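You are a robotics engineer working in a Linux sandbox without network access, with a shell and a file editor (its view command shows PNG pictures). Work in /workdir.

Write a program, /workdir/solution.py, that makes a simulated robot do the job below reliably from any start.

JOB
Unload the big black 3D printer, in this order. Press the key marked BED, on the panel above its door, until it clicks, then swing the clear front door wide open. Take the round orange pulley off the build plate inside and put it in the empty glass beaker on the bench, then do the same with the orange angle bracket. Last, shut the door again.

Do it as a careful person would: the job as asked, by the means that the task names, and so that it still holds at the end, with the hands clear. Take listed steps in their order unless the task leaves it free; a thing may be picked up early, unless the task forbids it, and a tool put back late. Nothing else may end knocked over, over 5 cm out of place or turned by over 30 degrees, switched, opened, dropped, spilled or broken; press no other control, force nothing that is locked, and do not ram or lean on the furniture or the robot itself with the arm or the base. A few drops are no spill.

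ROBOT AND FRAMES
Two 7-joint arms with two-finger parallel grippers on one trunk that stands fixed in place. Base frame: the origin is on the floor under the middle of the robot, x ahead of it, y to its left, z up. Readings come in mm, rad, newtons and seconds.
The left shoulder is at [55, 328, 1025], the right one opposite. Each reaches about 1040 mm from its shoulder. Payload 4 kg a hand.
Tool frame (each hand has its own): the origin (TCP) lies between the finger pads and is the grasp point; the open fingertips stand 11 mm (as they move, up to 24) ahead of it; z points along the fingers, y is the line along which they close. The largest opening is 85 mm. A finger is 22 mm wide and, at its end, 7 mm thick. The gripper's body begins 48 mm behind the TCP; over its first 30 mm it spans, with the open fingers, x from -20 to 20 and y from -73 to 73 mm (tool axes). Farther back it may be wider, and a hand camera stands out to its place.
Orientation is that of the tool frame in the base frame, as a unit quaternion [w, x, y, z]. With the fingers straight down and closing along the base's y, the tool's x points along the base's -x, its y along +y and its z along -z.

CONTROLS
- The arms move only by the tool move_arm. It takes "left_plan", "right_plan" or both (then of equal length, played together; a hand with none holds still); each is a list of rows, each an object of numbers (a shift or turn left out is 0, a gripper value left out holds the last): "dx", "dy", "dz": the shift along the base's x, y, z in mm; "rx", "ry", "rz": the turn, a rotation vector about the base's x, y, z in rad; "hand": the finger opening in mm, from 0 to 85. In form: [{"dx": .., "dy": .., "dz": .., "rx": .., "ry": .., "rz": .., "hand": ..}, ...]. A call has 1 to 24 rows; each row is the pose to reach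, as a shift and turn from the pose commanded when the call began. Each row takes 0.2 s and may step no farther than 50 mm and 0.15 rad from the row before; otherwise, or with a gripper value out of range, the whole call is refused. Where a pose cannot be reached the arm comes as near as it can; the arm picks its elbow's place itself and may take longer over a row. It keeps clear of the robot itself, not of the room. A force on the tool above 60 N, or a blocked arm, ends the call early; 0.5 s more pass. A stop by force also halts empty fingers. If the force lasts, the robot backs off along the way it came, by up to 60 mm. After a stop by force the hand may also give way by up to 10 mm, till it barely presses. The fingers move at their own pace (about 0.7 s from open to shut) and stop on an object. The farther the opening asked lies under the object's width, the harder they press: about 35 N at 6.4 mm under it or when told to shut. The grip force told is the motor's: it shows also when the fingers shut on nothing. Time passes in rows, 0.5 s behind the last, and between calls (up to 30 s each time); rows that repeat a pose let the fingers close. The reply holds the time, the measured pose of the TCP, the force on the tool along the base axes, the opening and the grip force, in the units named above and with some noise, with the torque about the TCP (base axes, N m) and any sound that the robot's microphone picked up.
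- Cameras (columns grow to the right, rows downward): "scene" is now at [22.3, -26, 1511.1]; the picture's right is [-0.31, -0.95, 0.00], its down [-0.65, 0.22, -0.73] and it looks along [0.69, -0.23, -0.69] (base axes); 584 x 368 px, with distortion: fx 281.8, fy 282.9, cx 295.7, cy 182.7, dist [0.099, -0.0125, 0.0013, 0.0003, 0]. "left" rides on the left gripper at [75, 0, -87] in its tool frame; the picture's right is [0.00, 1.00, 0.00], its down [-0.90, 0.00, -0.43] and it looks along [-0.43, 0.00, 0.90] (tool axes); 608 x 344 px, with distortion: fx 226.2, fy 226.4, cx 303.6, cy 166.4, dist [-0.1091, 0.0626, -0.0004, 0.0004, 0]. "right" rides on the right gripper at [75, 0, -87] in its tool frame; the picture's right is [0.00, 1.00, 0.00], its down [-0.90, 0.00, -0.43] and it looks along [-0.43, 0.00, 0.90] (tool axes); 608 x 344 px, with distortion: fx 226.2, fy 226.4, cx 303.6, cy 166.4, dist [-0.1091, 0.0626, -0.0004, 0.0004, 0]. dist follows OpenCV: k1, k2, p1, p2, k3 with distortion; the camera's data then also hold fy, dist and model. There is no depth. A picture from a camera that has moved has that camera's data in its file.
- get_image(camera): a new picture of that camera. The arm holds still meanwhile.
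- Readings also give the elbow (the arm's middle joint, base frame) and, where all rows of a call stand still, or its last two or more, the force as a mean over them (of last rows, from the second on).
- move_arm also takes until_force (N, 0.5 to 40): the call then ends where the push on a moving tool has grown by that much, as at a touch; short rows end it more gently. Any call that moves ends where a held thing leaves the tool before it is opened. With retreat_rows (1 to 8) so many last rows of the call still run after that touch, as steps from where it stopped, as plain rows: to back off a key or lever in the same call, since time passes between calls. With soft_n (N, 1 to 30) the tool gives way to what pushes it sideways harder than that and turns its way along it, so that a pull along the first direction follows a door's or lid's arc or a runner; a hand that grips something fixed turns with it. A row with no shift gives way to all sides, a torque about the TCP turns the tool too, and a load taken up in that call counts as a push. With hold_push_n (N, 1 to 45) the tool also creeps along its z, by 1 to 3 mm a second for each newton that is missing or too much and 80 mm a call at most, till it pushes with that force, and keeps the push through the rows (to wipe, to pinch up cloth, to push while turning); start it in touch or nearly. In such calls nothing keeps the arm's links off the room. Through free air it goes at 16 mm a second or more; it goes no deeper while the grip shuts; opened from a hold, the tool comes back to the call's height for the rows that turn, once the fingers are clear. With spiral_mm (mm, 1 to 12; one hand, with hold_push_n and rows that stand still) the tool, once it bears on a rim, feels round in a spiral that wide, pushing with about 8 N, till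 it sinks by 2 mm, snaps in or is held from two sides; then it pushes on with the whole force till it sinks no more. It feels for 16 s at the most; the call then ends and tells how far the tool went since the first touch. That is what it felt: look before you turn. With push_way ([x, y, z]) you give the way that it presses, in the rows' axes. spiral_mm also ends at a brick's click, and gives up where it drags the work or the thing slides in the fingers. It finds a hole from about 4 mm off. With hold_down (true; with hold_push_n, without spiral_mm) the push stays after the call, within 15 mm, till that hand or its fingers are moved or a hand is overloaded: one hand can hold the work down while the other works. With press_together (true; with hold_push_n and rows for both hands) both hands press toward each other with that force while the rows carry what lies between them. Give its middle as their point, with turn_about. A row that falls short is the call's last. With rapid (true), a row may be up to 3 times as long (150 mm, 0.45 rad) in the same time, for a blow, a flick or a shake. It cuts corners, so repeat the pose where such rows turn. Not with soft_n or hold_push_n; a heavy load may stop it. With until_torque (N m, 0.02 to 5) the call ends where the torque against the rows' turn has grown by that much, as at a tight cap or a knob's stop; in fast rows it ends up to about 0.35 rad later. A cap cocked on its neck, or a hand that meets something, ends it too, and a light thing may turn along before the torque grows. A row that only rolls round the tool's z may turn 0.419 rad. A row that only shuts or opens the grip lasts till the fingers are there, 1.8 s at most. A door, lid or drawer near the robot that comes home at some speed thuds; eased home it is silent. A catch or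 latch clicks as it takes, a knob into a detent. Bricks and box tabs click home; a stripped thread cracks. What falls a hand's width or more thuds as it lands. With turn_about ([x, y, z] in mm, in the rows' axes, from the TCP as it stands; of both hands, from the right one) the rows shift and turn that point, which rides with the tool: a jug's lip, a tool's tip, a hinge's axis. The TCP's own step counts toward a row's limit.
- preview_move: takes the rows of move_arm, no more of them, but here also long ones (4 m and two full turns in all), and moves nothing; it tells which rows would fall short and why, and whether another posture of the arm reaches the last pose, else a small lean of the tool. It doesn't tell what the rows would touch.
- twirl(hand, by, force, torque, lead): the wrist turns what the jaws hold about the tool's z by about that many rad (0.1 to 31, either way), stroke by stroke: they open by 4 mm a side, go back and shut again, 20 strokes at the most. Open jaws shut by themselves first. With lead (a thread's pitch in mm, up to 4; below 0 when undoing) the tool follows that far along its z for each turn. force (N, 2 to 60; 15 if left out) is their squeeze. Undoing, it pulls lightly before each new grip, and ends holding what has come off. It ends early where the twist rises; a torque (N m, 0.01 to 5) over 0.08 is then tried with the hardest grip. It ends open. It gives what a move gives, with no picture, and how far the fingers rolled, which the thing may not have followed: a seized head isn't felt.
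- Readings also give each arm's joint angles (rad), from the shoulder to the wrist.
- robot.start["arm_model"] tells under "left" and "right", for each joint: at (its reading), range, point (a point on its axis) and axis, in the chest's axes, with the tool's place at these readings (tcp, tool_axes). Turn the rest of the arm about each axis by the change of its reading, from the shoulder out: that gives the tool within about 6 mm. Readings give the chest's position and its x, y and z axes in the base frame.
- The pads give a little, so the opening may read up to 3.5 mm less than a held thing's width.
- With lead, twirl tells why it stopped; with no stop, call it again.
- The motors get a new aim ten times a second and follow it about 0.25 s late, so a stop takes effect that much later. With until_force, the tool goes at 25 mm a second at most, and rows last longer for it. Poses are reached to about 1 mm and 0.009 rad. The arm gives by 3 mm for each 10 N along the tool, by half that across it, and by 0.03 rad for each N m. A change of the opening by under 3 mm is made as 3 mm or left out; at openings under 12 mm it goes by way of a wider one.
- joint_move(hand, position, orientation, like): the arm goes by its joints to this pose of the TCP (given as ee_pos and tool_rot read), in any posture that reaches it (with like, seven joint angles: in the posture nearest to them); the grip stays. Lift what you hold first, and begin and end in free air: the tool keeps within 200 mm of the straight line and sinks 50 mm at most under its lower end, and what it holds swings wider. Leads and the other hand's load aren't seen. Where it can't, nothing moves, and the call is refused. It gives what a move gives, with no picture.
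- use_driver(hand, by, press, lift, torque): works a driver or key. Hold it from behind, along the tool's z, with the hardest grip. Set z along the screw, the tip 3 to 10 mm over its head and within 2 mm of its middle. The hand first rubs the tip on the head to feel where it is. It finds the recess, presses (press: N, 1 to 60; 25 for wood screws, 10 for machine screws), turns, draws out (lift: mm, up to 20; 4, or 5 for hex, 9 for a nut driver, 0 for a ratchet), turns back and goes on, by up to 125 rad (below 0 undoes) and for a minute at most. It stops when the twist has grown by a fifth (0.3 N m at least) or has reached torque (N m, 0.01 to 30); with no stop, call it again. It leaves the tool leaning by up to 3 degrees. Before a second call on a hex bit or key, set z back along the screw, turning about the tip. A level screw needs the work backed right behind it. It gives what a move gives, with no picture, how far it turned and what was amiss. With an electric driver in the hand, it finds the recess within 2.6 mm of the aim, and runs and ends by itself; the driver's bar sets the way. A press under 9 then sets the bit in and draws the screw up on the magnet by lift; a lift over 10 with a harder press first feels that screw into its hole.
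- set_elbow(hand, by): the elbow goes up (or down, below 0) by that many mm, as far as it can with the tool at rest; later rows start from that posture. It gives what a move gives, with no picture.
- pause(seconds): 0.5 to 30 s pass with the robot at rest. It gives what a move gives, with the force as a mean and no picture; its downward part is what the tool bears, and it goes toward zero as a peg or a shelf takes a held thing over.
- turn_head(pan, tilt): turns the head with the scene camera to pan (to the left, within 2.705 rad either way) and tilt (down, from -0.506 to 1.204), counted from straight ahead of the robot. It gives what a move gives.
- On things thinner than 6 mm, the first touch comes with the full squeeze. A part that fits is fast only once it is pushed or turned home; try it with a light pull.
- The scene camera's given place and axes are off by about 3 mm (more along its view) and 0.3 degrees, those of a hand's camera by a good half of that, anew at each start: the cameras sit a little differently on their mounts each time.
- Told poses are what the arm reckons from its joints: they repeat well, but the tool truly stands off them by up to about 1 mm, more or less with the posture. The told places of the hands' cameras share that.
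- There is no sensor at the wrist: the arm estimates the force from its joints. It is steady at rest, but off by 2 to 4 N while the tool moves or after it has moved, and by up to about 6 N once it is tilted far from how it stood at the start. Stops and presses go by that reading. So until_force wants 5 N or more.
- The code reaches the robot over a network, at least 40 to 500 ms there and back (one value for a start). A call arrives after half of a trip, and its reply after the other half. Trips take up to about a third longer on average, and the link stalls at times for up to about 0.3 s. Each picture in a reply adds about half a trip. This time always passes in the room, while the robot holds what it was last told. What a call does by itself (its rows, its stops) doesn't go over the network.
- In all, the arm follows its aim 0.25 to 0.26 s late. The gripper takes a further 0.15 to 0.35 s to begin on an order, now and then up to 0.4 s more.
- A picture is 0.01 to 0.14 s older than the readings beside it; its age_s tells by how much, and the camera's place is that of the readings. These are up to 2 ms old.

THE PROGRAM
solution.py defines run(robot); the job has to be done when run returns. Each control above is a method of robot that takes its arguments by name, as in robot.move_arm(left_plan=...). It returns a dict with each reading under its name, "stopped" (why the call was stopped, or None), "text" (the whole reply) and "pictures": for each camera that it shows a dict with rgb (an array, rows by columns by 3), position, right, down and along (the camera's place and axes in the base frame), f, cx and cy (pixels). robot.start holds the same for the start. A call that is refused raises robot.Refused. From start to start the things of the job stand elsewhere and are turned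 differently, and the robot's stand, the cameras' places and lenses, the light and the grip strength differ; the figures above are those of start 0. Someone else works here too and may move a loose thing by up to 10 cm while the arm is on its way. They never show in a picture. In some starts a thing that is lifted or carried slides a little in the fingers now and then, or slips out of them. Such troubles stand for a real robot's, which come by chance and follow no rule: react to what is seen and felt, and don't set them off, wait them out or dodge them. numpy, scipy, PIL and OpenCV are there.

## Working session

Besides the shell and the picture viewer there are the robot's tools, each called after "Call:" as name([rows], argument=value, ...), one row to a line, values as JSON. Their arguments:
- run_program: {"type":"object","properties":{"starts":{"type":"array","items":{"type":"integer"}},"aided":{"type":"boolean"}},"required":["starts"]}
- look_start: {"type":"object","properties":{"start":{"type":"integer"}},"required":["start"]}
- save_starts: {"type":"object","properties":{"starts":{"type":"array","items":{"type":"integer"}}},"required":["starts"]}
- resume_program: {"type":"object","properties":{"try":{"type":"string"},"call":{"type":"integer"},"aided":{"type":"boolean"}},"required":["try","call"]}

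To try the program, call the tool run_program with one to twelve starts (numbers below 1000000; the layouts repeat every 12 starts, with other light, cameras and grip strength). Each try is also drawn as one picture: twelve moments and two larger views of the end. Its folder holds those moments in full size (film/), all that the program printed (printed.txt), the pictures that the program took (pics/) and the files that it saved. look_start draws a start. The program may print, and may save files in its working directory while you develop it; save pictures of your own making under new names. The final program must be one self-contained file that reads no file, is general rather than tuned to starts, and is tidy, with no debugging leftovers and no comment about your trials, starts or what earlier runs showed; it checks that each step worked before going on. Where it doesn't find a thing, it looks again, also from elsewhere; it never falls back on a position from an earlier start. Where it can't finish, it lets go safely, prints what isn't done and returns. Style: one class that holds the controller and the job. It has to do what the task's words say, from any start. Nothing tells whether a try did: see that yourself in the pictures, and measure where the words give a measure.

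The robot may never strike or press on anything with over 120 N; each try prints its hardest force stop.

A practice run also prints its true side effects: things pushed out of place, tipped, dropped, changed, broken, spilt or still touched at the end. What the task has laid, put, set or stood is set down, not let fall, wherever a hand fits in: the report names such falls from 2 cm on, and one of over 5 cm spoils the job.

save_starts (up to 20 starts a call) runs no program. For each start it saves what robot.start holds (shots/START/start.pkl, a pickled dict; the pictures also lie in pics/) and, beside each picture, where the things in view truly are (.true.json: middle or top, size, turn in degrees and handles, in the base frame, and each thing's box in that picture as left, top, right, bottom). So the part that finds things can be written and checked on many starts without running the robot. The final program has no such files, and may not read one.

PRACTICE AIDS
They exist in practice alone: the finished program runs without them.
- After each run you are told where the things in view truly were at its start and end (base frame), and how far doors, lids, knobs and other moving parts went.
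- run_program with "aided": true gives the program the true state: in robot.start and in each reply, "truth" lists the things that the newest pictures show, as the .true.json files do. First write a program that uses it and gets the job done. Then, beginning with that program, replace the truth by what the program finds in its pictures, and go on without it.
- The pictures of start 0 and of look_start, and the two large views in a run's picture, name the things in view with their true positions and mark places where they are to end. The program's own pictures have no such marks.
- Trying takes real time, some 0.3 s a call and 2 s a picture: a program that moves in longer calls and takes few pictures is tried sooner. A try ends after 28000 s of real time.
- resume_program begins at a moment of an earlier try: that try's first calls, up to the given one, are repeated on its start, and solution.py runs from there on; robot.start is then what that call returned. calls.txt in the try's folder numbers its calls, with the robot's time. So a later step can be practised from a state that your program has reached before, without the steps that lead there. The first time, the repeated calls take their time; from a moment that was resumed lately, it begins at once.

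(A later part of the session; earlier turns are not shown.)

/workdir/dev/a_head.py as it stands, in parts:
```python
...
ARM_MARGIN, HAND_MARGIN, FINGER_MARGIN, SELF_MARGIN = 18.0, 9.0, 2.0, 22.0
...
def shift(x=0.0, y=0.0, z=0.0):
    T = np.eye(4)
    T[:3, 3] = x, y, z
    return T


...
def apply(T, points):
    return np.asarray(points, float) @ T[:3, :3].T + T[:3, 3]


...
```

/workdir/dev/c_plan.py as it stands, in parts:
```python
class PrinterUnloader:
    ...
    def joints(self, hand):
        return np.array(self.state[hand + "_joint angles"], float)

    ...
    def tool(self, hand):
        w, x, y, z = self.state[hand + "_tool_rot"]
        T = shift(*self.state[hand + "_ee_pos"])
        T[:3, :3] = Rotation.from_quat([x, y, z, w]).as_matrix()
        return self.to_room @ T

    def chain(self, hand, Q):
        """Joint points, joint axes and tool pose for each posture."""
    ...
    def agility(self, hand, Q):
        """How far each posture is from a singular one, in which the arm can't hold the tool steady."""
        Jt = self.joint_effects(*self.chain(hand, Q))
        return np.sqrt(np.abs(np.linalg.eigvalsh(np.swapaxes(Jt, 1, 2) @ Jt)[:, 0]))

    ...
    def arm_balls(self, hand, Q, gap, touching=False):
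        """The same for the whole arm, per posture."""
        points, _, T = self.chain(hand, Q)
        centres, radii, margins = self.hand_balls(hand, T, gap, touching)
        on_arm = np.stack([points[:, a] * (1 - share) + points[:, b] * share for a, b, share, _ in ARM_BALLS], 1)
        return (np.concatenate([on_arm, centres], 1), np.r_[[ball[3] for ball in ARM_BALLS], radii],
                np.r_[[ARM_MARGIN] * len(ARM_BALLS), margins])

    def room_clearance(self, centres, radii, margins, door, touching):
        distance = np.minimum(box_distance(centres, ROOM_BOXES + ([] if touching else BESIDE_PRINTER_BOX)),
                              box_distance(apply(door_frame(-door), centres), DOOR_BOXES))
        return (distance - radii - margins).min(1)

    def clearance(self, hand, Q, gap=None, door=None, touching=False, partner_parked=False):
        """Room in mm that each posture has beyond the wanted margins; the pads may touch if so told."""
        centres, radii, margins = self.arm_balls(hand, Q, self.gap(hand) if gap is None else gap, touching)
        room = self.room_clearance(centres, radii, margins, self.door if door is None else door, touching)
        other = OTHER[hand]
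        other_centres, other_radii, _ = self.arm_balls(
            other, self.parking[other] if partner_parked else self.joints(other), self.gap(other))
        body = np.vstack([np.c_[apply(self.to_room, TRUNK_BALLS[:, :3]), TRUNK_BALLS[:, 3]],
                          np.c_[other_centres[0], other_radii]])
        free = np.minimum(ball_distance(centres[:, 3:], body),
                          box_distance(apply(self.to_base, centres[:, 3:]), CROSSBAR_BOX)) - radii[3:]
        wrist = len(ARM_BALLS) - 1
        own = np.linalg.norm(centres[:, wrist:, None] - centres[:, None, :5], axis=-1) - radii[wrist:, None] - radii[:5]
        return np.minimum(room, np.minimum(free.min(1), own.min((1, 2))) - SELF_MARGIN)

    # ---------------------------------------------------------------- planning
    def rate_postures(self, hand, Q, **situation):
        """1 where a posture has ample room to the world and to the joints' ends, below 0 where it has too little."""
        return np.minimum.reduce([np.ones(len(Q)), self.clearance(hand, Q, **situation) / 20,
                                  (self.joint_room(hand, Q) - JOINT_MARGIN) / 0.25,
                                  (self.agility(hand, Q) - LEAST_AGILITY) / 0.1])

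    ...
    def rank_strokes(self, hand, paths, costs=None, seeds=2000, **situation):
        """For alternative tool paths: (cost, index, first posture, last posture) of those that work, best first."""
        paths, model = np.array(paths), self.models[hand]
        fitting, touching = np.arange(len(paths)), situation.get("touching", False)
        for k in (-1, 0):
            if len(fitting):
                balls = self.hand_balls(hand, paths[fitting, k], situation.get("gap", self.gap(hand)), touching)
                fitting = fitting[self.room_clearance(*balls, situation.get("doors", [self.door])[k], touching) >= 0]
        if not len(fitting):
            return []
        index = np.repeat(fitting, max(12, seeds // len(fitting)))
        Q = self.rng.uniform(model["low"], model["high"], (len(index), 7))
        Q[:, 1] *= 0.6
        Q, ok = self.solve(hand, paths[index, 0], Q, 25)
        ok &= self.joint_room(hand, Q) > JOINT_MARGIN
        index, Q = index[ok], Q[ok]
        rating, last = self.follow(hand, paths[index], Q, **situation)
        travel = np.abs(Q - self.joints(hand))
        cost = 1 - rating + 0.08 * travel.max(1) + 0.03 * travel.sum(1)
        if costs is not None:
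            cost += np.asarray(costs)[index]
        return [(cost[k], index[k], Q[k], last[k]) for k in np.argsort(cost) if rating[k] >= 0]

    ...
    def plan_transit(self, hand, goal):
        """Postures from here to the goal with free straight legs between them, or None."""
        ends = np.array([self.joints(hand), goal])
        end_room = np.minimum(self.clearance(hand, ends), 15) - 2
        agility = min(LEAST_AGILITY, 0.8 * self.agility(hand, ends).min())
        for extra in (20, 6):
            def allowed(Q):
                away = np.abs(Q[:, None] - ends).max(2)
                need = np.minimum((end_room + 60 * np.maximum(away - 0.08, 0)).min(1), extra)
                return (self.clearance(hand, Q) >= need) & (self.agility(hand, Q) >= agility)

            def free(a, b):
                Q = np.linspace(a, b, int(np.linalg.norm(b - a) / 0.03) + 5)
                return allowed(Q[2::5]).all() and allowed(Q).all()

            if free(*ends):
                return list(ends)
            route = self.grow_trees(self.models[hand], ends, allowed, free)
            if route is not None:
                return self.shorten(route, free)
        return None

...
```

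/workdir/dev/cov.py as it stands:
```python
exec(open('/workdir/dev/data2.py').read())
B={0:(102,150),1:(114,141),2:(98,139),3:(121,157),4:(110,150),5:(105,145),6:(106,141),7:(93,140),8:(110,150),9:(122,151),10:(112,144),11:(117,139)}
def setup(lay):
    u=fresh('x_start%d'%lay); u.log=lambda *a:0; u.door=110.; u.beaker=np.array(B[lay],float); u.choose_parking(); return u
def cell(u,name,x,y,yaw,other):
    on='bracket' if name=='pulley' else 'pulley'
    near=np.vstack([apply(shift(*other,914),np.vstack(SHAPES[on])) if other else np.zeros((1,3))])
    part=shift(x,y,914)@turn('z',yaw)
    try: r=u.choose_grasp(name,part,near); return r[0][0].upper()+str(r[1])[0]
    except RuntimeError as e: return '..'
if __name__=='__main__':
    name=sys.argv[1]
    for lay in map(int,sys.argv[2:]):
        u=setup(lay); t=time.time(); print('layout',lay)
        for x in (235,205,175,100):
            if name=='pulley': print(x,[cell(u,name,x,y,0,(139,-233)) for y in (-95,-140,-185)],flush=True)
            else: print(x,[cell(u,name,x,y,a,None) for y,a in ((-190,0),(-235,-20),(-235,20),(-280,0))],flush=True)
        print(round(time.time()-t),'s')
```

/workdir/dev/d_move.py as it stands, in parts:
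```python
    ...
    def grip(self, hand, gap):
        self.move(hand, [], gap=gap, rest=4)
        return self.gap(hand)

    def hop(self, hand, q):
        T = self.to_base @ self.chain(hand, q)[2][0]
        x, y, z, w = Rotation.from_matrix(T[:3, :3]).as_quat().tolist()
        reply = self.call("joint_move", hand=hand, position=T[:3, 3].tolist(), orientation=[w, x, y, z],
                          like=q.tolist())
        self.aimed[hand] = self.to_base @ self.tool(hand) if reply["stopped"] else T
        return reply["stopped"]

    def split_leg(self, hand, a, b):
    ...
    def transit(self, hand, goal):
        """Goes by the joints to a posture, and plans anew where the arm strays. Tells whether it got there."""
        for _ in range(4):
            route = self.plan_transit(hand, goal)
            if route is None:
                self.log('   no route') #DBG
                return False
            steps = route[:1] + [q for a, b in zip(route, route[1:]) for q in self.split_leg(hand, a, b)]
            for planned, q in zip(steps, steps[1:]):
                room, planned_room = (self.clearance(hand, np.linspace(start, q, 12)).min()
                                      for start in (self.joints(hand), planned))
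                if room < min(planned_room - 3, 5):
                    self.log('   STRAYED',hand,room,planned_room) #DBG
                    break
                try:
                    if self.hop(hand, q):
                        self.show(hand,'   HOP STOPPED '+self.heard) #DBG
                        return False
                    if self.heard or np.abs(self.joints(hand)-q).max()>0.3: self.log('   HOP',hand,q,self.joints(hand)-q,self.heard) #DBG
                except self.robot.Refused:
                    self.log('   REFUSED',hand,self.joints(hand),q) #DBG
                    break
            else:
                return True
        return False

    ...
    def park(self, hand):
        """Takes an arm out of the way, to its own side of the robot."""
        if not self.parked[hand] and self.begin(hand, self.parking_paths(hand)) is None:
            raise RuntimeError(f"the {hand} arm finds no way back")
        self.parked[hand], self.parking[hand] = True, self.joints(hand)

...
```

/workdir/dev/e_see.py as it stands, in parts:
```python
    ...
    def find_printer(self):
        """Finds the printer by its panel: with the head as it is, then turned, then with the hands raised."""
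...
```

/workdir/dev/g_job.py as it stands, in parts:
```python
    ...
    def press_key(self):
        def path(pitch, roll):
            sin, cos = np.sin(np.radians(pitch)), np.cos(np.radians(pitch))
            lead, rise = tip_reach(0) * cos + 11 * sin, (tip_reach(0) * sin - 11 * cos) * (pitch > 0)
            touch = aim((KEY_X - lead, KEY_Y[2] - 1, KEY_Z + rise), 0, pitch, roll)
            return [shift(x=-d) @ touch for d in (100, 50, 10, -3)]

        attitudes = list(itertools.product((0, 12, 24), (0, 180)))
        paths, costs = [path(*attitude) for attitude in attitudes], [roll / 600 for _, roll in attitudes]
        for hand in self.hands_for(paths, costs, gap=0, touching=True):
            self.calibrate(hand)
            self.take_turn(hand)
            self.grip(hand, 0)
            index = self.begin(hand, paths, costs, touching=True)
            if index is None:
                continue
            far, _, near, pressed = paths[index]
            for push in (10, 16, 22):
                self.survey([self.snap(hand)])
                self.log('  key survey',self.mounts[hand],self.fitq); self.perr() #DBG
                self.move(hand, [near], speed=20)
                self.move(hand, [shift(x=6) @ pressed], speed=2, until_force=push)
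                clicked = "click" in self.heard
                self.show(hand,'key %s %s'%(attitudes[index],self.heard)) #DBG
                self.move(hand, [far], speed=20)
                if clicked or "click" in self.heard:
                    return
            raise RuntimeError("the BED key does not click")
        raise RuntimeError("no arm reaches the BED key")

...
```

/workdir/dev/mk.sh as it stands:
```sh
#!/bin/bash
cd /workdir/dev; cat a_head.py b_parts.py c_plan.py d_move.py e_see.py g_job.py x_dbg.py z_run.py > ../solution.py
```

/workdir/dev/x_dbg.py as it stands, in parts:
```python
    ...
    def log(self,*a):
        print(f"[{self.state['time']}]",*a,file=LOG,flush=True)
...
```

Call:
run_program(starts=[100,105,107], aided=true)

```text
start 100: the program ran to its end; ended at 372 s after 214 calls; force stops 0; side effects: none; picture: runs/019_start100/film.png
truly, at the start (base frame, mm): printer bed key middle [629.0, -17.0, 1213.0], slid to -0.0 (shut 0.0, open 2.0); printer door middle [635.0, -45.0, 1013.0], turned to 0.0 degrees (shut 0.0, open 115.0); printed pulley middle [770.0, 0.0, 924.0], turned -90.0 degrees; lab beaker middle [736.0, 292.0, 857.0], turned -89.0 degrees; printed bracket middle [770.0, -90.0, 931.0], turned -90.0 degrees; laminated sign middle [647.0, -560.0, 1144.0], turned -90.0 degrees; printer stop key middle [629.0, -79.0, 1213.0], slid to -0.0 (shut 0.0, open 2.0); printer start key middle [629.0, -55.0, 1213.0], slid to -0.0 (shut 0.0, open 2.0); card linkage middle [673.0, -529.0, 1271.0], turned -90.0 degrees; printer model key middle [629.0, 29.0, 1213.0], slid to -0.0 (shut 0.0, open 2.0); printer heat key middle [629.0, 6.0, 1213.0], slid to -0.0 (shut 0.0, open 2.0); display hand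 lead middle [670.0, 340.0, 805.0]
truly, at the end (base frame, mm): printer bed key middle [629.0, -17.0, 1213.0], slid to -0.0 (shut 0.0, open 2.0); printer door middle [635.0, -45.0, 1013.0], turned to -0.0 degrees (shut 0.0, open 115.0); lab beaker middle [736.0, 292.0, 857.0], turned -89.0 degrees; printed bracket middle [734.0, 290.0, 851.0], turned 175.0 degrees
truly, parts that move: printer bed key slides from 0 (shut) to 2 (open) mm: -0 at the start, -0 to 1.7 on the way, -0 at the end; printer door turns from 0 (shut) to 115 (open) degrees: 0 at the start, 0 to 110.1 on the way, -0 at the end; printer stop key slides from 0 (shut) to 2 (open) mm: -0 at the start, -0 to -0 on the way, -0 at the end; printer start key slides from 0 (shut) to 2 (open) mm: -0 at the start, -0 to -0 on the way, -0 at the end; printer model key slides from 0 (shut) to 2 (open) mm: -0 at the start, -0 to -0 on the way, -0 at the end; printer heat key slides from 0 (shut) to 2 (open) mm: -0 at the start, -0 to -0 on the way, -0 at the end; printer lid turns from 0 (shut) to 100 (open) degrees: -0 at the start, -0 to -0 on the way, -0 at the end; printer gantry slides from -80 (shut) to 120 (open) mm: 120 at the start, 120 to 120 on the way, 120 at the end

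start 105: the program ran to its end; ended at 433 s after 221 calls; force stops 0; side effects: none; picture: runs/019_start105/film.png
truly, at the start (base frame, mm): printer bed key middle [598.0, 150.0, 1213.0], slid to -0.0 (shut 0.0, open 2.0); printer door middle [623.0, 134.0, 1013.0], turned to 0.0 degrees (shut 0.0, open 115.0); printed pulley middle [686.0, 262.0, 924.0], turned -45.0 degrees; lab beaker middle [465.0, 457.0, 857.0], turned -39.0 degrees; printed bracket middle [750.0, 198.0, 931.0], turned -45.0 degrees; printer model key middle [566.0, 182.0, 1213.0], slid to -0.0 (shut 0.0, open 2.0); printer heat key middle [582.0, 166.0, 1213.0], slid to -0.0 (shut 0.0, open 2.0); display hand middle [375.0, 562.0, 983.0], turned -45.0 degrees; display hand lead middle [375.0, 432.0, 805.0]; printer start key middle [625.0, 123.0, 1213.0], slid to -0.0 (shut 0.0, open 2.0); printer stop key middle [642.0, 106.0, 1213.0], slid to -0.0 (shut 0.0, open 2.0); tied lead hank middle [509.0, 559.0, 824.0], turned 15.0 degrees; build plate middle [751.0, 265.0, 918.0], turned -45.0 degrees
truly, at the end (base frame, mm): printer bed key middle [598.0, 150.0, 1213.0], slid to -0.0 (shut 0.0, open 2.0); printer door middle [623.0, 134.0, 1013.0], turned to -0.0 degrees (shut 0.0, open 115.0); lab beaker middle [465.0, 457.0, 857.0], turned -39.0 degrees; printed bracket middle [468.0, 457.0, 851.0], turned -79.0 degrees; fan pouch middle [171.0, 706.0, 836.0], turned -15.0 degrees; lamp pouch middle [41.0, 745.0, 823.0], turned -3.0 degrees; beeper pouch middle [116.0, 756.0, 822.0], turned 15.0 degrees; dial pouch middle [184.0, 693.0, 822.0], turned -7.0 degrees; push switch pouch middle [116.0, 820.0, 824.0], turned 11.0 degrees; timer pouch middle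 [233.0, 819.0, 836.0], turned -3.0 degrees; light string reel middle [297.0, 682.0, 831.0], turned -45.0 degrees; display hand middle [375.0, 562.0, 983.0], turned -45.0 degrees; servo pouch middle [225.0, 833.0, 822.0], turned -15.0 degrees; motor pack box middle [134.0, 978.0, 880.0], turned -6.0 degrees; tilt sensor pouch middle [130.0, 937.0, 822.0], turned 3.0 degrees
truly, parts that move: printer bed key slides from 0 (shut) to 2 (open) mm: -0 at the start, -0 to 2 on the way, -0 at the end; printer door turns from 0 (shut) to 115 (open) degrees: 0 at the start, 0 to 110.4 on the way, -0 at the end; printer model key slides from 0 (shut) to 2 (open) mm: -0 at the start, -0 to -0 on the way, -0 at the end; printer heat key slides from 0 (shut) to 2 (open) mm: -0 at the start, -0 to -0 on the way, -0 at the end; printer start key slides from 0 (shut) to 2 (open) mm: -0 at the start, -0 to -0 on the way, -0 at the end; printer stop key slides from 0 (shut) to 2 (open) mm: -0 at the start, -0 to -0 on the way, -0 at the end; printer lid turns from 0 (shut) to 100 (open) degrees: -0 at the start, -0 to -0 on the way, -0 at the end; printer gantry slides from -80 (shut) to 120 (open) mm: 120 at the start, 120 to 120 on the way, 120 at the end

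start 107: the program ran to its end; ended at 413 s after 229 calls; force stops 1, the hardest at 60 N; side effects: none; picture: runs/019_start107/film.png
truly, at the start (base frame, mm): printer bed key middle [527.0, 150.0, 1213.0], slid to -0.0 (shut 0.0, open 2.0); printer door middle [552.0, 134.0, 1013.0], turned to 0.0 degrees (shut 0.0, open 115.0); printed pulley middle [615.0, 262.0, 924.0], turned -45.0 degrees; lab beaker middle [400.0, 445.0, 857.0], turned 62.0 degrees; printed bracket middle [679.0, 198.0, 931.0], turned -45.0 degrees; display hand middle [305.0, 562.0, 983.0], turned -45.0 degrees; printer model key middle [495.0, 182.0, 1213.0], slid to -0.0 (shut 0.0, open 2.0); printer heat key middle [511.0, 166.0, 1213.0], slid to -0.0 (shut 0.0, open 2.0); display hand lead middle [304.0, 432.0, 805.0]; tied lead hank middle [438.0, 559.0, 824.0], turned 15.0 degrees; printer start key middle [554.0, 123.0, 1213.0], slid to -0.0 (shut 0.0, open 2.0); light string reel middle [226.0, 682.0, 831.0], turned -45.0 degrees; printer stop key middle [571.0, 106.0, 1213.0], slid to -0.0 (shut 0.0, open 2.0); tied lead hank middle [447.0, 694.0, 824.0], turned -45.0 degrees; build plate middle [681.0, 265.0, 918.0], turned -45.0 degrees; three-d printer middle [741.0, 319.0, 1060.0], turned -45.0 degrees
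truly, at the end (base frame, mm): printer bed key middle [527.0, 150.0, 1213.0], slid to -0.0 (shut 0.0, open 2.0); printer door middle [552.0, 134.0, 1013.0], turned to 0.0 degrees (shut 0.0, open 115.0); lab beaker middle [400.0, 445.0, 857.0], turned 62.0 degrees; printed bracket middle [401.0, 446.0, 876.0], turned -90.0 degrees; fan pouch middle [100.0, 706.0, 836.0], turned -15.0 degrees; dial pouch middle [113.0, 693.0, 822.0], turned -7.0 degrees; display hand middle [305.0, 562.0, 983.0], turned -45.0 degrees; beeper pouch middle [45.0, 756.0, 822.0], turned 15.0 degrees; light string reel middle [226.0, 682.0, 831.0], turned -45.0 degrees; push switch pouch middle [46.0, 820.0, 824.0], turned 11.0 degrees; light sensor pouch middle [-57.0, 834.0, 822.0], turned -74.0 degrees; motor pack box middle [63.0, 978.0, 880.0], turned -6.0 degrees; tied lead hank middle [324.0, 808.0, 829.0], turned -15.0 degrees; tilt sensor pouch middle [60.0, 937.0, 822.0], turned 3.0 degrees; small speaker middle [253.0, 927.0, 843.0], turned -39.0 degrees
truly, parts that move: printer bed key slides from 0 (shut) to 2 (open) mm: -0 at the start, -0 to 1.6 on the way, -0 at the end; printer door turns from 0 (shut) to 115 (open) degrees: 0 at the start, 0 to 110 on the way, 0 at the end; printer model key slides from 0 (shut) to 2 (open) mm: -0 at the start, -0 to -0 on the way, -0 at the end; printer heat key slides from 0 (shut) to 2 (open) mm: -0 at the start, -0 to -0 on the way, -0 at the end; printer start key slides from 0 (shut) to 2 (open) mm: -0 at the start, -0 to -0 on the way, -0 at the end; printer stop key slides from 0 (shut) to 2 (open) mm: -0 at the start, -0 to -0 on the way, -0 at the end; bed carriage slides from 0 (shut) to 267 (open) mm: -0 at the start, -0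 to -0 on the way, -0 at the end; printer gantry slides from -80 (shut) to 120 (open) mm: 120 at the start, 119.9 to 120 on the way, 119.9 at the end
```

```bash
cd /workdir/runs; for s in 019_start100 019_start105 019_start107; do echo == $s; grep -v -e carrier -e 'printer err' -e pinched -e calibrated -e 'key surv' $s/log.txt | sed 's/np.float64//g; s/array//g; s/  */ /g' | cut -c1-190 | head -70; done
```

```text
== 019_start100
[0.0] panel None 0.95
[36.3] key (24, 0) click right P[ -29.3 -161.5 1213. ] F[-1.3 -0.9 -0.1] gap 0.0 gf 14.2 stop stopped in row 10 (right hand): the force on the tool changed by as much as was asked; the
[38.0] [('left', 70), ('left', 110.0)]
[66.2] door left handle 8 0.0 70
[90.5] door left edge 25 70.0 110.0
[116.9] beaker (130, 170) [104.69 146.12] 1.0 0.69
[132.8] parts [(0.9873206728405874), (0.9629026291827908)] {'pulley': (([ 140.98, -143.8 , 914. ]), ([-0.17, -0.99, 0. ]), ([0., 0., 1.])), 'bracket': (([ 142.29, -234.89, 914. ]), ([ 1. , -
[159.6] approach 0 0.99 [-1.76 1. ] 0.0 None err [ 1.2 -0.3 -0. ] tilt 0/0
[161.7] approach 1 0.98 [-0.12 -0.15] 0.0 None err [ 1.1 -0.4 -0. ] tilt 0/0
[163.9] approach 2 0.96 [-0.2 -0.36] 0.0 None err [ 0.9 -0.8 -0. ] tilt 0/0
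[166.6] gripped left P[ 124.8 -144.2 938.2] F[-1.1 -0.5 -1.1] gap 43.7 gf 23.8 stop None
[170.6] in hand 0.99 [ 1.22 1.07 -2.99] [-0.2 -5.2 -0.3] 43.7 err [-0.6 -0.1 2.5] tilt 0/5
[191.6] rim [-0.65 1.75] 0.75 0.74 err [-0.2 -1.6]
[191.6] in hand 0.99 [-0.01 0.18 1.58] [-0.3 8.3 -0.4] 43.7 err [ 1. -1.1 1.9] tilt 19/18
[191.6] place 0 ((50, 0), 0, 5, 9.0) 1
[195.7] rim [ 1.76 -0.58] 0.24 0.94 err [ 1.6 -2.2]
[195.7] in hand 0.99 [ 0.94 -0.05 -0.28] [ 0.3 2.9 -0.1] 43.7 err [ 1.2 -0.6 3. ] tilt 19/15
[195.7] place 1 ((50, 0), 0, 3, 9.2) 1
[199.2] rim [-0.82 -0.97] 0.49 0.66 err [-1. -2.6]
[199.2] lowered left P[ 96.8 149.3 933.5] F[-1.5 -1. 1.5] gap 43.2 gf 23.0 stop None
[202.1] gained 31 
[204.1] gained 459 
[204.1] truth {'d pulley': ([96.0, 148.0, 824.0], 180), 'b beaker': ([104.0, 149.0, 857.0], 0), ' bracket': ([138.0, -233.0, 931.0], 0)}
[223.8] parts [0.8, (0.9916471560923217)] {'pulley': None, 'bracket': (([ 140.72, -233.23, 914. ]), ([ 1. , -0.02, 0. ]), ([0., 0., 1.]))}
[233.5] approach 0 0.97 [0.05 0.17] -1.4 None err [ 2.8 -0.5 0.5] tilt 0/0
[235.7] approach 1 0.96 [-1.37 -0.27] 2.7 None err [ 1.4 -0.8 0.5] tilt 0/0
[237.9] approach 2 0.94 [-0.28 0.1 ] 1.1 None err [ 1.2 -0.7 0.5] tilt 0/0
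[240.8] gripped left P[ 108.9 -211.7 945.4] F[-0.9 1.1 0.1] gap 4.7 gf 21.8 stop None
[244.7] in hand 0.96 [-12.26 0.42 2.34] [1.1 5.5 0.5] 4.7 err [-2.6 -0.6 4.2] tilt 0/6
[263.7] rim [1.1 0.59] 0.81 0.78 err [ 0.1 -2. ]
[263.7] in hand 0.87 [-6.34 -1.02 2.02] [1.6 7.6 0.2] 4.7 err [-1.4 5.9 -0.5] tilt 69/69
[263.7] place 0 ((20, 75), -30, 44, 10.0) 1
[268.1] rim [-0.28 0.45] 0.57 0.88 err [-0.2 -1.5]
[268.1] in hand 0.93 [-1.14 -0.15 -0.11] [ 0.9 -5.4 -0.4] 4.7 err [-0.2 4.6 -0.7] tilt 69/70
[268.1] place 1 ((20, 75), -30, 44, 9.9) 1
[273.6] rim [-0.83 -0.21] 0.33 0.79 err [-1. -1.8]
[273.6] lowered left P[ 68.1 146. 929.3] F[-2.2 -0.9 0.5] gap 4.7 gf 21.3 stop None
[277.4] gained 831 
[279.3] gained 839 
[279.3] truth {'d pulley': ([96.0, 148.0, 824.0], 180), 'b beaker': ([104.0, 149.0, 857.0], 0), ' bracket': ([102.0, 147.0, 851.0], 0)}
[279.3] [('left', 70), ('left', 0.0)]
[295.9] door left edge 32 110.0 70
[331.8] door left handle 8 70.0 0.0
[345.1] 0 click left P[ -25.8 -360.6 1071.7] F[-2. 1.7 -0.4] gap 8.1 gf 23.8 stop None
[347.6] home left P[ -25.8 -360.6 1071.7] F[-0.4 0.7 -1.2] gap 8.1 gf 24.2 stop stopped in row 3 (left hand): the force on the tool changed by as much as was asked; the c
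== 019_start105
[0.0] panel None 0.98
[40.4] key (24, 0) click left P[ -28.1 -161.1 1212.6] F[-8.8 0.6 0. ] gap 0.0 gf 33.9 stop None
[42.3] [('right', 40), ('left', 110.0)]
[81.5] door right handle 7 0.0 40
[132.8] door left edge 20 40.0 110.0
[166.4] beaker (130, 170) [118.97 150.96] 1.0 0.69
[186.1] parts [(0.9918501900362395), (0.9768204463722725)] {'pulley': (([ 139.87, -142.49, 914. ]), ([-0.97, -0.24, 0. ]), ([0., 0., 1.])), 'bracket': (([ 140.83, -232.95, 914. ]), ([ 1. , -
[202.4] approach 0 0.99 [-0.55 -0.46] 0.0 None err [-0.2 0.6 -0. ] tilt 0/0
[205.1] approach 1 0.96 [-2.49 -0.22] 0.0 None err [-2.7 0.3 -0. ] tilt 0/0
[207.8] approach 2 0.97 [ 1.72 -0.51] 0.0 None err [-1. -0.2 -0. ] tilt 0/0
[211.4] gripped left P[ 126.4 -143.2 939.8] F[-1.3 -1.6 -1.4] gap 42.9 gf 43.4 stop None
[215.8] in hand 0.99 [ 2.71 -0.58 -3.8 ] [-0.3 0.6 -0. ] 42.9 err [-2.5 0.7 4.2] tilt 1/0
[242.7] rim [ 0.84 -0.32] 0.96 0.54 err [-1.6 -0. ]
[242.7] in hand 0.75 [0. 0. 0.] [0. 0. 0.] 42.9 err [-1.1 0.1 4.8] tilt 26/25
[242.7] place 0 ((60, 0), 10, 5, 8.8) 1
[248.5] rim [-0.59 -1.16] 0.33 1.0 err [-2.2 -1.2]
[248.5] in hand 0.75 [0. 0. 0.] [0. 0. 0.] 42.9 err [-0.8 0.4 5.1] tilt 26/25
[248.5] place 1 ((60, 0), 10, 5, 8.8) 1
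[253.0] rim [0.48 0.08] 0.53 0.71 err [-1.7 -1.1]
[253.0] lowered left P[114.5 147.9 933.4] F[-0.6 -1.7 -2. ] gap 42.9 gf 42.9 stop None
[256.9] gained 1557 
[259.3] gained 1381 
[259.3] truth {'d pulley': ([117.0, 146.0, 824.0], 0), 'b beaker': ([121.0, 151.0, 857.0], 0), ' bracket': ([140.0, -234.0, 931.0], 0)}
[280.1] parts [0.8, (0.9423634264748965)] {'pulley': None, 'bracket': (([ 140.24, -232.86, 914. ]), ([ 1. , -0.03, 0. ]), ([0., 0., 1.]))}
[290.6] approach 0 0.98 [ 0.12 -0.39] 0.1 None err [0.8 0.8 0.5] tilt 0/0
[293.2] approach 1 0.99 [-1.09 -0.21] 2.3 None err [-0.2 0.5 0.5] tilt 0/0
[296.0] approach 2 0.97 [0.24 0.13] 1.1 None err [-0. 0.7 0.5] tilt 0/0
[300.3] gripped left P[ 109.5 -211.5 949.7] F[-1.3 -4. -1.2] gap 5.2 gf 40.9 stop None
[306.1] in hand 0.99 [ 1.61 0.16 -4.88] [-0.2 2. -0.6] 5.2 err [-3.1 0.3 4.5] tilt 0/2
[334.2] rim [-0.52 1.44] 0.56 0.78 err [-2.2 0.3]
[334.2] in hand 0.92 [-3.77 -0.08 5.3 ] [-1.1 -3.3 -0.5] 4.7 err [-0.3 1.6 -0.8] tilt 36/36
[334.2] place 0 ((50, 45), 10, 46, 3.8) 1
[338.8] rim [-0.28 0.07] 0.43 0.9 err [-2.5 0.4]
[338.8] in hand 0.9 [ 1.84 0.73 -2.94] [ 1. 1.1 -1.5] 4.7 err [-1.8 -0.4 2.4] tilt 36/35
[338.8] place 1 ((50, 45), 10, 46, 4.0) 1
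[345.4] rim [ 0.87 -0.23] 0.46 0.97 err [-1.6 0.2]
[345.4] lowered left P[109. 158.9 923.6] F[ 0.4 -1.8 -0.3] gap 4.7 gf 41.2 stop None
[350.1] gained 66 
[352.5] gained 469 
[352.5] truth {'d pulley': ([117.0, 146.0, 824.0], 0), 'b beaker': ([121.0, 151.0, 857.0], 0), ' bracket': ([123.0, 149.0, 851.0], 0)}
[352.5] [('right', 55), ('right', 0.0)]
[375.9] door right edge 32 110.0 55
[405.6] door right handle 7 55.0 0.0
[417.8] 0 click right P[ -26.1 -361.3 1068.1] F[ 0.3 -2.4 1.2] gap 8.1 gf 44.0 stop None
[420.8] home right P[ -25.7 -361.3 1068.1] F[-0.9 -1.2 1.5] gap 8.1 gf 44.2 stop stopped in row 4 (right hand): the force on the tool changed by as much as was asked; the 
== 019_start107
[0.0] panel None 0.97
[19.7] HOP left [ 1.14 -0.03 -0.05 2.23 1.1 1.35 -2.32] [-0.31 0.01 -0.31 -0.01 -0. -0.01 0.01] 
[57.6] HOP left [-1.94 -1.58 -0.34 0.97 -0.95 1.46 -0.5 ] [ 0.23 0.58 -1.61 -0.02 1.74 -0.09 -0.85] 
[57.6] STRAYED left -22.43548583984375 26.339590691607754
[60.5] HOP left [-1.81 -1.29 -1.19 1.04 0.47 1.39 -1.17] [ 0.02 0.21 -0.45 -0. 0.44 0.18 -0.22] 
[62.1] HOP left [-1.8 -1.55 -0.67 1.26 -0.28 1.5 -0.77] [ 0.2 0.52 -0.99 -0.01 0.92 0.13 -0.75] 
[62.1] STRAYED left -46.97700244810572 26.339590691607754
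[64.0] HOP left [-1.69 -1.35 -1.16 1.39 0.01 1.66 -1.08] [ 0.05 0.28 -0.44 -0. 0.33 0.06 -0.39] 
[64.0] STRAYED left -30.81482755035205 -9.949315658462211
[65.4] HOP left [-1.74 -1.34 -1.05 1.39 -0.05 1.65 -1.07] [ 0.08 0.29 -0.43 -0.01 0.34 0.04 -0.4 ] 
[65.4] STRAYED left -26.137376727638895 6.6405685693083285
[65.4] BEGIN failed left 0 1.324886561549967
[69.3] HOP STOPPED left P[ -19.9 108.8 1249.7] F[-3. -1.3 1. ] gap 6.8 gf 1.8 stop stopped (left hand): the force on the tool passed its limit at 60 N (the readings are from
[69.3] BEGIN failed left 4 3.1022429459308087
[92.0] key (24, 0) click left P[ -29.9 -161.1 1212.7] F[-5.2 0.8 -1.4] gap 0.0 gf 6.3 stop stopped in row 10 (left hand): the force on the tool changed by as much as was asked; the 
[94.0] [('left', 25), ('left', 110.0)]
[104.0] door left handle 4 0.0 25
[130.4] door left edge 21 25.0 110.0
[169.1] beaker (130, 170) [115.62 139.68] 1.0 0.67
[185.5] parts [(0.9958652794782985), (0.9747211889544243)] {'pulley': (([ 139.88, -142. , 914. ]), ([-0.79, 0.61, 0. ]), ([0., 0., 1.])), 'bracket': (([ 140.61, -233.47, 914. ]), ([ 1. , -0.
[203.1] approach 0 0.99 [-1.02 -0.76] 0.0 None err [ 0.9 -1.4 -0. ] tilt 0/0
[205.5] approach 1 0.97 [0.55 0.15] 0.0 None err [ 1.5 -1.2 -0. ] tilt 0/0
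[208.1] approach 2 0.97 [-1.7 0.1] 0.0 None err [-0.2 -1.1 -0. ] tilt 0/0
[211.3] gripped left P[ 128.4 -141.2 940.3] F[-2.8 1.2 -1.1] gap 43.2 gf 25.9 stop None
[215.4] in hand 1.0 [ 3.12 1.1 -2.08] [0.3 0.7 0.1] 43.2 err [-0.3 -0.9 4. ] tilt 0/1
[238.9] rim [ 0.57 -0.34] 0.82 0.59 err [ 1.2 -0.7]
[238.9] in hand 1.0 [-0.55 0.36 0.01] [-0.5 -0.1 -0.7] 43.2 err [ 1.6 -0.6 2.5] tilt 20/19
[238.9] place 0 ((60, 0), 10, 4, 8.9) 1
[244.2] rim [-0.01 -0.29] 0.36 0.96 err [ 1.2 -0.9]
[244.2] in hand 0.99 [-0.15 0.22 0.8 ] [ 0.4 0.8 -0.2] 43.2 err [ 1.3 -1. 2.5] tilt 20/19
[244.2] place 1 ((60, 0), 10, 4, 9.0) 1
[248.0] rim [ 0.1 -0.03] 0.54 0.82 err [ 1.3 -1. ]
[248.0] lowered left P[110.8 140.3 934. ] F[-1.4 -0.9 -0.4] gap 43.2 gf 26.2 stop None
[251.5] gained 0 
[253.6] gained 777 
[253.6] truth {'d pulley': ([109.0, 139.0, 836.0], 90), 'b beaker': ([115.0, 140.0, 857.0], 0), ' bracket': ([138.0, -232.0, 931.0], 0)}
[269.0] parts [0.8, (0.9703070072650575)] {'pulley': None, 'bracket': (([ 140.66, -233.45, 914. ]), ([ 1. , -0.02, 0. ]), ([0., 0., 1.]))}
[282.9] approach 0 0.98 [-0.83 0.59] -0.4 None err [ 1.8 -0.9 0.5] tilt 0/0
[285.3] approach 1 0.99 [-0.41 -0.23] 0.9 None err [ 1.4 -1.2 0.5] tilt 0/0
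[287.8] approach 2 0.96 [0.05 0.41] 1.5 None err [ 1.4 -0.8 0.5] tilt 0/0
[291.0] gripped left P[ 109.3 -210.9 952.3] F[-0.7 0.8 0.6] gap 5.2 gf 23.3 stop None
[295.1] in hand 0.96 [ 2.52 1.08 -3.12] [ 1. 1.4 -0.4] 4.8 err [-1.1 -1.3 3.9] tilt 0/2
[315.5] rim [-1.08 1.17] 0.76 0.85 err [0.2 0.2]
[315.5] in hand 0.96 [-3.29 -0.37 4.81] [-1.2 -0.9 -0.5] 4.8 err [ 0.1 -0.4 -2. ] tilt 34/33
[315.5] place 0 ((60, 45), 10, 45, 3.2) 1
[319.9] rim [0.18 0.06] 0.57 0.88 err [0.4 0.3]
[319.9] in hand 0.91 [-0.12 0.63 -0.02] [-0.3 -1.6 -1.1] 4.8 err [ 0.3 0.3 -2.1] tilt 34/34
[319.9] place 1 ((60, 45), 10, 44, 2.8) 1
[325.8] rim [ 0.31 -0.09] 0.61 0.91 err [0.7 0.2]
[325.8] lowered left P[107.9 153.2 930.5] F[-0.5 -1.6 2.4] gap 4.8 gf 23.4 stop None
[330.0] gained 839 
[332.2] gained 1013 
[332.2] truth {'d pulley': ([109.0, 136.0, 836.0], 90), 'b beaker': ([115.0, 140.0, 857.0], 0), ' bracket': ([116.0, 140.0, 876.0], 11)}
[332.2] [('left', 25), ('left', 0.0)]
[348.1] door left edge 20 110.0 25
[383.8] door left handle 2 25.0 0.0
[392.5] 0 click left P[ -27.1 -359.7 1060.1] F[-4.2 5.2 1.5] gap 8.0 gf 25.5 stop None
[395.6] home left P[ -27.1 -359.7 1060.1] F[-5.5 4.1 1.2] gap 8.0 gf 26.2 stop stopped in row 5 (left hand): the force on the tool changed by as much as was asked; the c
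```

```bash
cd /workdir/runs/019_start107; sed -n 18,48p calls.txt | cut -c1-330; ls film; head -12 log.txt | cut -c1-150
```

```text
18 34.0 s joint_move
19 35.9 s joint_move
20 37.6 s joint_move
21 39.9 s joint_move
22 42.1 s joint_move
23 44.6 s joint_move
24 47.0 s joint_move
25 48.7 s joint_move
26 50.9 s joint_move
27 57.6 s joint_move
28 59.2 s joint_move
29 60.5 s joint_move
30 62.1 s joint_move
31 64.0 s joint_move
32 65.4 s joint_move
33 67.9 s joint_move
34 69.3 s joint_move
35 71.4 s joint_move
36 73.1 s joint_move
37 75.7 s joint_move
38 78.4 s joint_move
39 80.9 s joint_move
40 83.4 s joint_move
41 84.3 s joint_move
42 86.0 s joint_move
43 87.1 s joint_move
44 87.3 s get_image
45 89.2 s move_arm
46 92.0 s move_arm
47 94.0 s move_arm
48 100.7 s move_arm
00_0s.png
01_18s.png
02_40s.png
03_64s.png
04_86s.png
05_114s.png
06_146s.png
07_183s.png
08_232s.png
09_276s.png
10_342s.png
11_413s.png
[0.0] panel None 0.97
[0.0]   printer err [6. 5.] 0.3
[19.7]    HOP left [ 1.14 -0.03 -0.05  2.23  1.1   1.35 -2.32] [-0.31  0.01 -0.31 -0.01 -0.   -0.01  0.01] 
[26.0] calibrated left 3 [ 0.52  0.01  1.7  -0.14  0.07  0.1 ] (np.float64(2.5), 26)
[26.0]   printer err [ 1.3 -0.1] -0.05
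[57.6]    HOP left [-1.94 -1.58 -0.34  0.97 -0.95  1.46 -0.5 ] [ 0.23  0.58 -1.61 -0.02  1.74 -0.09 -0.85] 
[57.6]    STRAYED left -22.43548583984375 26.339590691607754
[60.5]    HOP left [-1.81 -1.29 -1.19  1.04  0.47  1.39 -1.17] [ 0.02  0.21 -0.45 -0.    0.44  0.18 -0.22] 
[62.1]    HOP left [-1.8  -1.55 -0.67  1.26 -0.28  1.5  -0.77] [ 0.2   0.52 -0.99 -0.01  0.92  0.13 -0.75] 
[62.1]    STRAYED left -46.97700244810572 26.339590691607754
[64.0]    HOP left [-1.69 -1.35 -1.16  1.39  0.01  1.66 -1.08] [ 0.05  0.28 -0.44 -0.    0.33  0.06 -0.39] 
[64.0]    STRAYED left -30.81482755035205 -9.949315658462211
```

```bash
cd /workdir; python -c "
import cv2,numpy as np
r='runs/019_start107/film/'
cv2.imwrite('pics/a.png',np.vstack([np.hstack([cv2.imread(r+'02_40s.png'),cv2.imread(r+'03_64s.png')]),np.hstack([cv2.imread(r+'04_86s.png'),cv2.imread(r+'01_18s.png')])]))"
cd dev; cat > t27.py <<'E'
__name__='x'; exec(open('/workdir/dev/cov.py').read())
u=setup(11); u.door=0
for q,dq in (([-1.94,-1.58,-0.34,0.97,-0.95,1.46,-0.5],[0.23,0.58,-1.61,-0.02,1.74,-0.09,-0.85]),([-1.81,-1.29,-1.19,1.04,0.47,1.39,-1.17],[0.02,0.21,-0.45,0,0.44,0.18,-0.22]),([-1.8,-1.55,-0.67,1.26,-0.28,1.5,-0.77],[0.2,0.52,-0.99,-0.01,0.92,0.13,-0.75]),([-1.69,-1.35,-1.16,1.39,0.01,1.66,-1.08],[0.05,0.28,-0.44,0,0.33,0.06,-0.39]),([-1.74,-1.34,-1.05,1.39,-0.05,1.65,-1.07],[0.08,0.29,-0.43,-0.01,0.34,0.04,-0.4]),([1.14,-0.03,-0.05,2.23,1.1,1.35,-2.32],[-0.31,0.01,-0.31,-0.01,0,-0.01,0.01])):
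    for Q in (np.array(q),np.add(q,dq)):
        p,_,T=u.chain('left',Q); pb=apply(u.to_base,p[0])
        print(Q,'elbow',pb[3].round(),'wrist',pb[5].round(),'tcp',apply(u.to_base,T[0,:3,3]).round(),'room tcp',T[0,:3,3].round(),'cl',u.clearance('left',Q[None],gap=0,partner_parked=True).round(),'ag',u.agility('left',Q).round(2))
    print()
print(u.models['left']['points'].round(),u.models['left']['axes'].round(2),u.models['left']['low'],u.models['left']['high'])
E
python t27.py
```

```text
[-1.94 -1.58 -0.34  0.97 -0.95  1.46 -0.5 ] elbow [ 207.  -64. 1019.] wrist [ 358. -199. 1259.] tcp [ 572.   21. 1299.] room tcp [ -62. -282. 1299.] cl [29.] ag [0.29]
[-1.71 -1.   -1.95  0.95  0.79  1.37 -1.35] elbow [  96.  -26. 1247.] wrist [ 357. -199. 1261.] tcp [ 571.   22. 1301.] room tcp [ -62. -281. 1301.] cl [-11.] ag [0.28]

[-1.81 -1.29 -1.19  1.04  0.47  1.39 -1.17] elbow [ 147.  -67. 1136.] wrist [ 424. -129. 1271.] tcp [ 482.  145. 1403.] room tcp [ -38. -131. 1403.] cl [30.] ag [0.31]
[-1.79 -1.08 -1.64  1.04  0.91  1.57 -1.39] elbow [ 129.  -38. 1217.] wrist [ 426. -128. 1270.] tcp [ 481.  147. 1402.] room tcp [ -37. -129. 1402.] cl [18.] ag [0.32]

[-1.8  -1.55 -0.67  1.26 -0.28  1.5  -0.77] elbow [ 149.  -81. 1030.] wrist [ 356. -127. 1262.] tcp [ 426.  173. 1291.] room tcp [ -57.  -71. 1291.] cl [25.] ag [0.39]
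[-1.6  -1.03 -1.66  1.25  0.64  1.63 -1.52] elbow [  58.  -34. 1236.] wrist [ 358. -127. 1259.] tcp [ 426.  173. 1287.] room tcp [ -57.  -71. 1287.] cl [-47.] ag [0.39]

[-1.69 -1.35 -1.16  1.39  0.01  1.66 -1.08] elbow [ 100.  -80. 1111.] wrist [ 387.  -75. 1238.] tcp [ 376.  229. 1184.] room tcp [ -53.    4. 1184.] cl [-8.] ag [0.46]
[-1.64 -1.07 -1.6   1.39  0.34  1.72 -1.47] elbow [  74.  -42. 1221.] wrist [ 386.  -78. 1235.] tcp [ 375.  227. 1184.] room tcp [ -55.    3. 1184.] cl [-31.] ag [0.45]

[-1.74 -1.34 -1.05  1.39 -0.05  1.65 -1.07] elbow [ 121.  -76. 1116.] wrist [ 392.  -52. 1273.] tcp [ 376.  250. 1205.] room tcp [ -38.   18. 1205.] cl [8.] ag [0.45]
[-1.66 -1.05 -1.48  1.38  0.29  1.69 -1.47] elbow [  82.  -38. 1229.] wrist [ 392.  -51. 1277.] tcp [ 377.  250. 1207.] room tcp [ -37.   18. 1207.] cl [-24.] ag [0.44]

[ 1.14 -0.03 -0.05  2.23  1.1   1.35 -2.32] elbow [  60.  344. 1445.] wrist [ 148.  106. 1260.] tcp [ 389.  230. 1110.] room tcp [ -43.   -5. 1110.] cl [16.] ag [0.4]
[ 0.83 -0.02 -0.36  2.22  1.1   1.34 -2.31] elbow [  57.  342. 1445.] wrist [ 147.  104. 1260.] tcp [ 388.  226. 1110.] room tcp [ -46.   -7. 1110.] cl [20.] ag [0.36]

[[  60.  330.  896.]
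 [  58.  335. 1025.]
 [  56.  341. 1235.]
 [  59.  335. 1446.]
 [ 256.  405. 1441.]
 [ 354.  443. 1439.]
 [ 354.  443. 1271.]] [[ 0.    0.   -1.  ]
 [-0.32  0.95  0.  ]
 [ 0.    0.    1.  ]
 [-0.36  0.93  0.  ]
 [ 0.93  0.36 -0.02]
 [-0.36  0.93 -0.  ]
 [ 0.   -0.   -1.  ]] [-3.05 -2.2  -3.05  0.03 -3.05 -2.04 -3.05] [3.05 2.2  3.05 2.53 3.05 2.04 3.05]
```

View /workdir/pics/a.png

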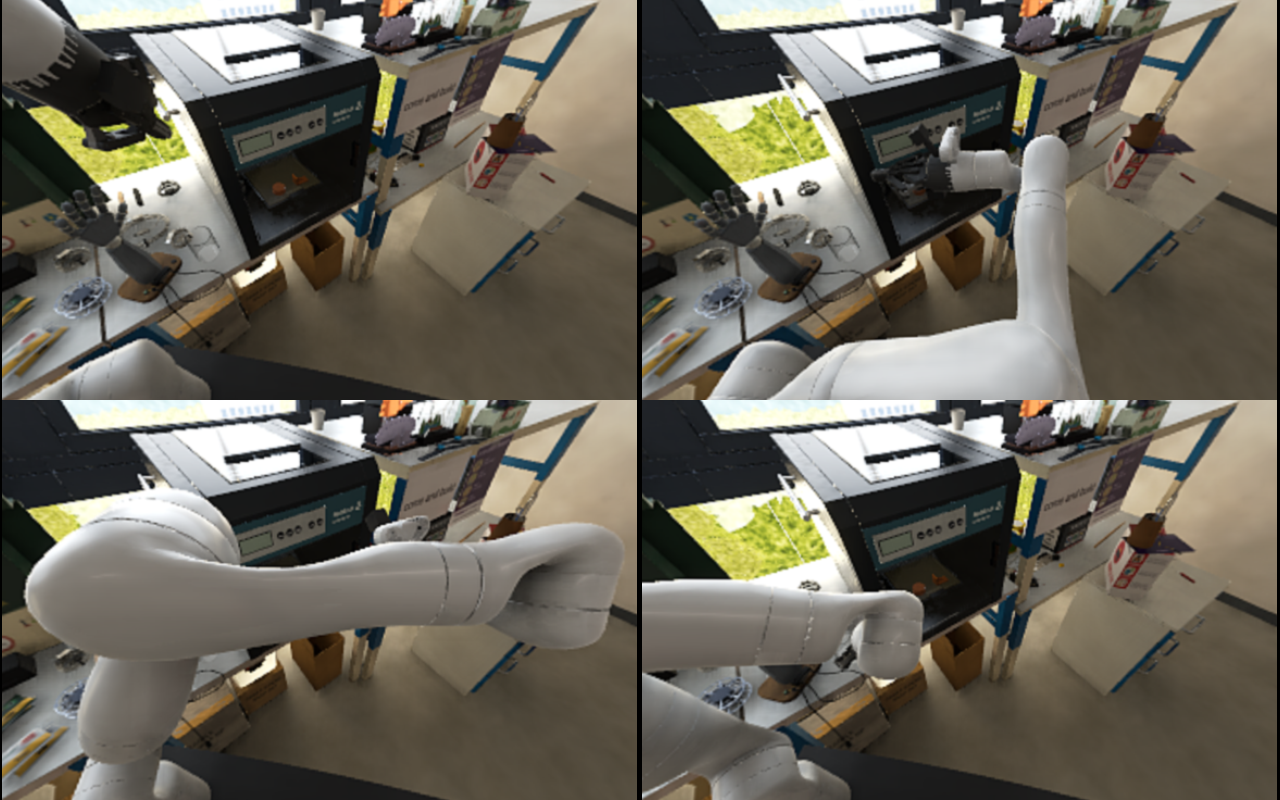

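```bash
cd /workdir/dev; python - <<'E'
def sub(f,a,b):
    s=open(f).read(); assert s.count(a)==1,(f,a,s.count(a)); open(f,'w').write(s.replace(a,b))
sub('c_plan.py','return (distance - radii - margins).min(1)','return distance - radii - margins')
sub('c_plan.py','''    def clearance(self, hand, Q, gap=None, door=None, touching=False, partner_parked=False):
        """Room in mm that each posture has beyond the wanted margins; the pads may touch if so told."""
''','''    def clearances(self, hand, Q, gap=None, door=None, touching=False, partner_parked=False):
        """Per posture, the room in mm that each ball has beyond its margin, to the room and to the robot.
        The pads may touch if so told."""
''')
sub('c_plan.py','''        return np.minimum(room, np.minimum(free.min(1), own.min((1, 2))) - SELF_MARGIN)
''','''        return np.hstack([room, free - SELF_MARGIN, own.min(2) - SELF_MARGIN])
''')
sub('c_plan.py','self.clearance(hand, Q, **situation) / 20,','self.clearances(hand, Q, **situation).min(1) / 20,')
sub('c_plan.py','''                fitting = fitting[self.room_clearance(*balls, situation.get("doors", [self.door])[k], touching) >= 0]
''','''                room = self.room_clearance(*balls, situation.get("doors", [self.door])[k], touching)
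                fitting = fitting[room.min(1) >= 0]
''')
sub('c_plan.py','np.minimum(self.clearance(hand, ends), 15) - 2','np.minimum(self.clearances(hand, ends), 15) - 2')
sub('c_plan.py','''                away = np.abs(Q[:, None] - ends).max(2)
''','''                away = np.abs(Q[:, None] - ends).max(2, keepdims=True)
''')
sub('c_plan.py','(self.clearance(hand, Q) >= need) &','(self.clearances(hand, Q) >= need).all(1) &')
sub('d_move.py','self.clearance(hand, np.linspace(start, q, 12)).min()','self.clearances(hand, np.linspace(start, q, 12)).min(0)')
sub('d_move.py','if room < min(planned_room - 3, 5):','if (room < np.minimum(planned_room - 3, 5)).any():')
sub('d_move.py',"hand,room,planned_room) #DBG","hand,room.min(),planned_room.min()) #DBG")
sub('d_move.py','''        self.aimed[hand] = self.to_base @ self.tool(hand) if reply["stopped"] else T
''','''        self.aimed[hand] = self.to_base @ self.tool(hand) if reply["stopped"] else T
        print(hand,*q.round(3),*self.joints(hand),file=open('hops.txt','a')) #DBG
''')
sub('g_job.py','shift(x=6) @ pressed','shift(x=1 + push / 2) @ pressed')
E
cat > y3.py <<'E'

def run(robot):
    global TRUNK_BALLS
    u=PrinterUnloader(robot); u.find_printer(); u.grip('left',0); u.park('right'); u.rng=np.random.default_rng(int(u.state['left_ee_pos'][0]*10))
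    TRUNK_BALLS=TRUNK_BALLS.copy(); TRUNK_BALLS[:13,3]=45
    h='left'; m=u.models[h]
    for n in range(330):
        q0=u.joints(h); Q=np.clip(q0+u.rng.normal(0,0.3,(1500,7)),m['low']+.2,m['high']-.2)
        c=u.clearances(h,Q); nb=len(u.arm_balls(h,Q[:1],0)[1])
        p,_,T=u.chain(h,Q); e=apply(u.to_base,p[:,3]); w=apply(u.to_base,p[:,5]); t=apply(u.to_base,T[:,:3,3])
        if n%6==0: goal=np.array([u.rng.uniform(0,350),u.rng.uniform(-120,150),u.rng.uniform(850,1250)])
        cost=np.linalg.norm(e-goal,axis=1)+3*np.maximum(130-c[:,:nb].min(1),0)+8*np.maximum(-c[:,nb:].min(1),0)+2000*np.maximum(.2-u.agility(h,Q),0)+3*np.maximum(260-w[:,0],0)+3*np.maximum(260-t[:,0],0)
        for k in np.argsort(cost)[:4]:
            try: u.hop(h,Q[k]); break
            except robot.Refused as r: print(h,*Q[k].round(3),*[9]*7,file=open('hops.txt','a')); u.log(str(r)[:200])
E
cat a_head.py b_parts.py c_plan.py d_move.py e_see.py g_job.py x_dbg.py y3.py > ../solution.py
```

```text
(no output)
```

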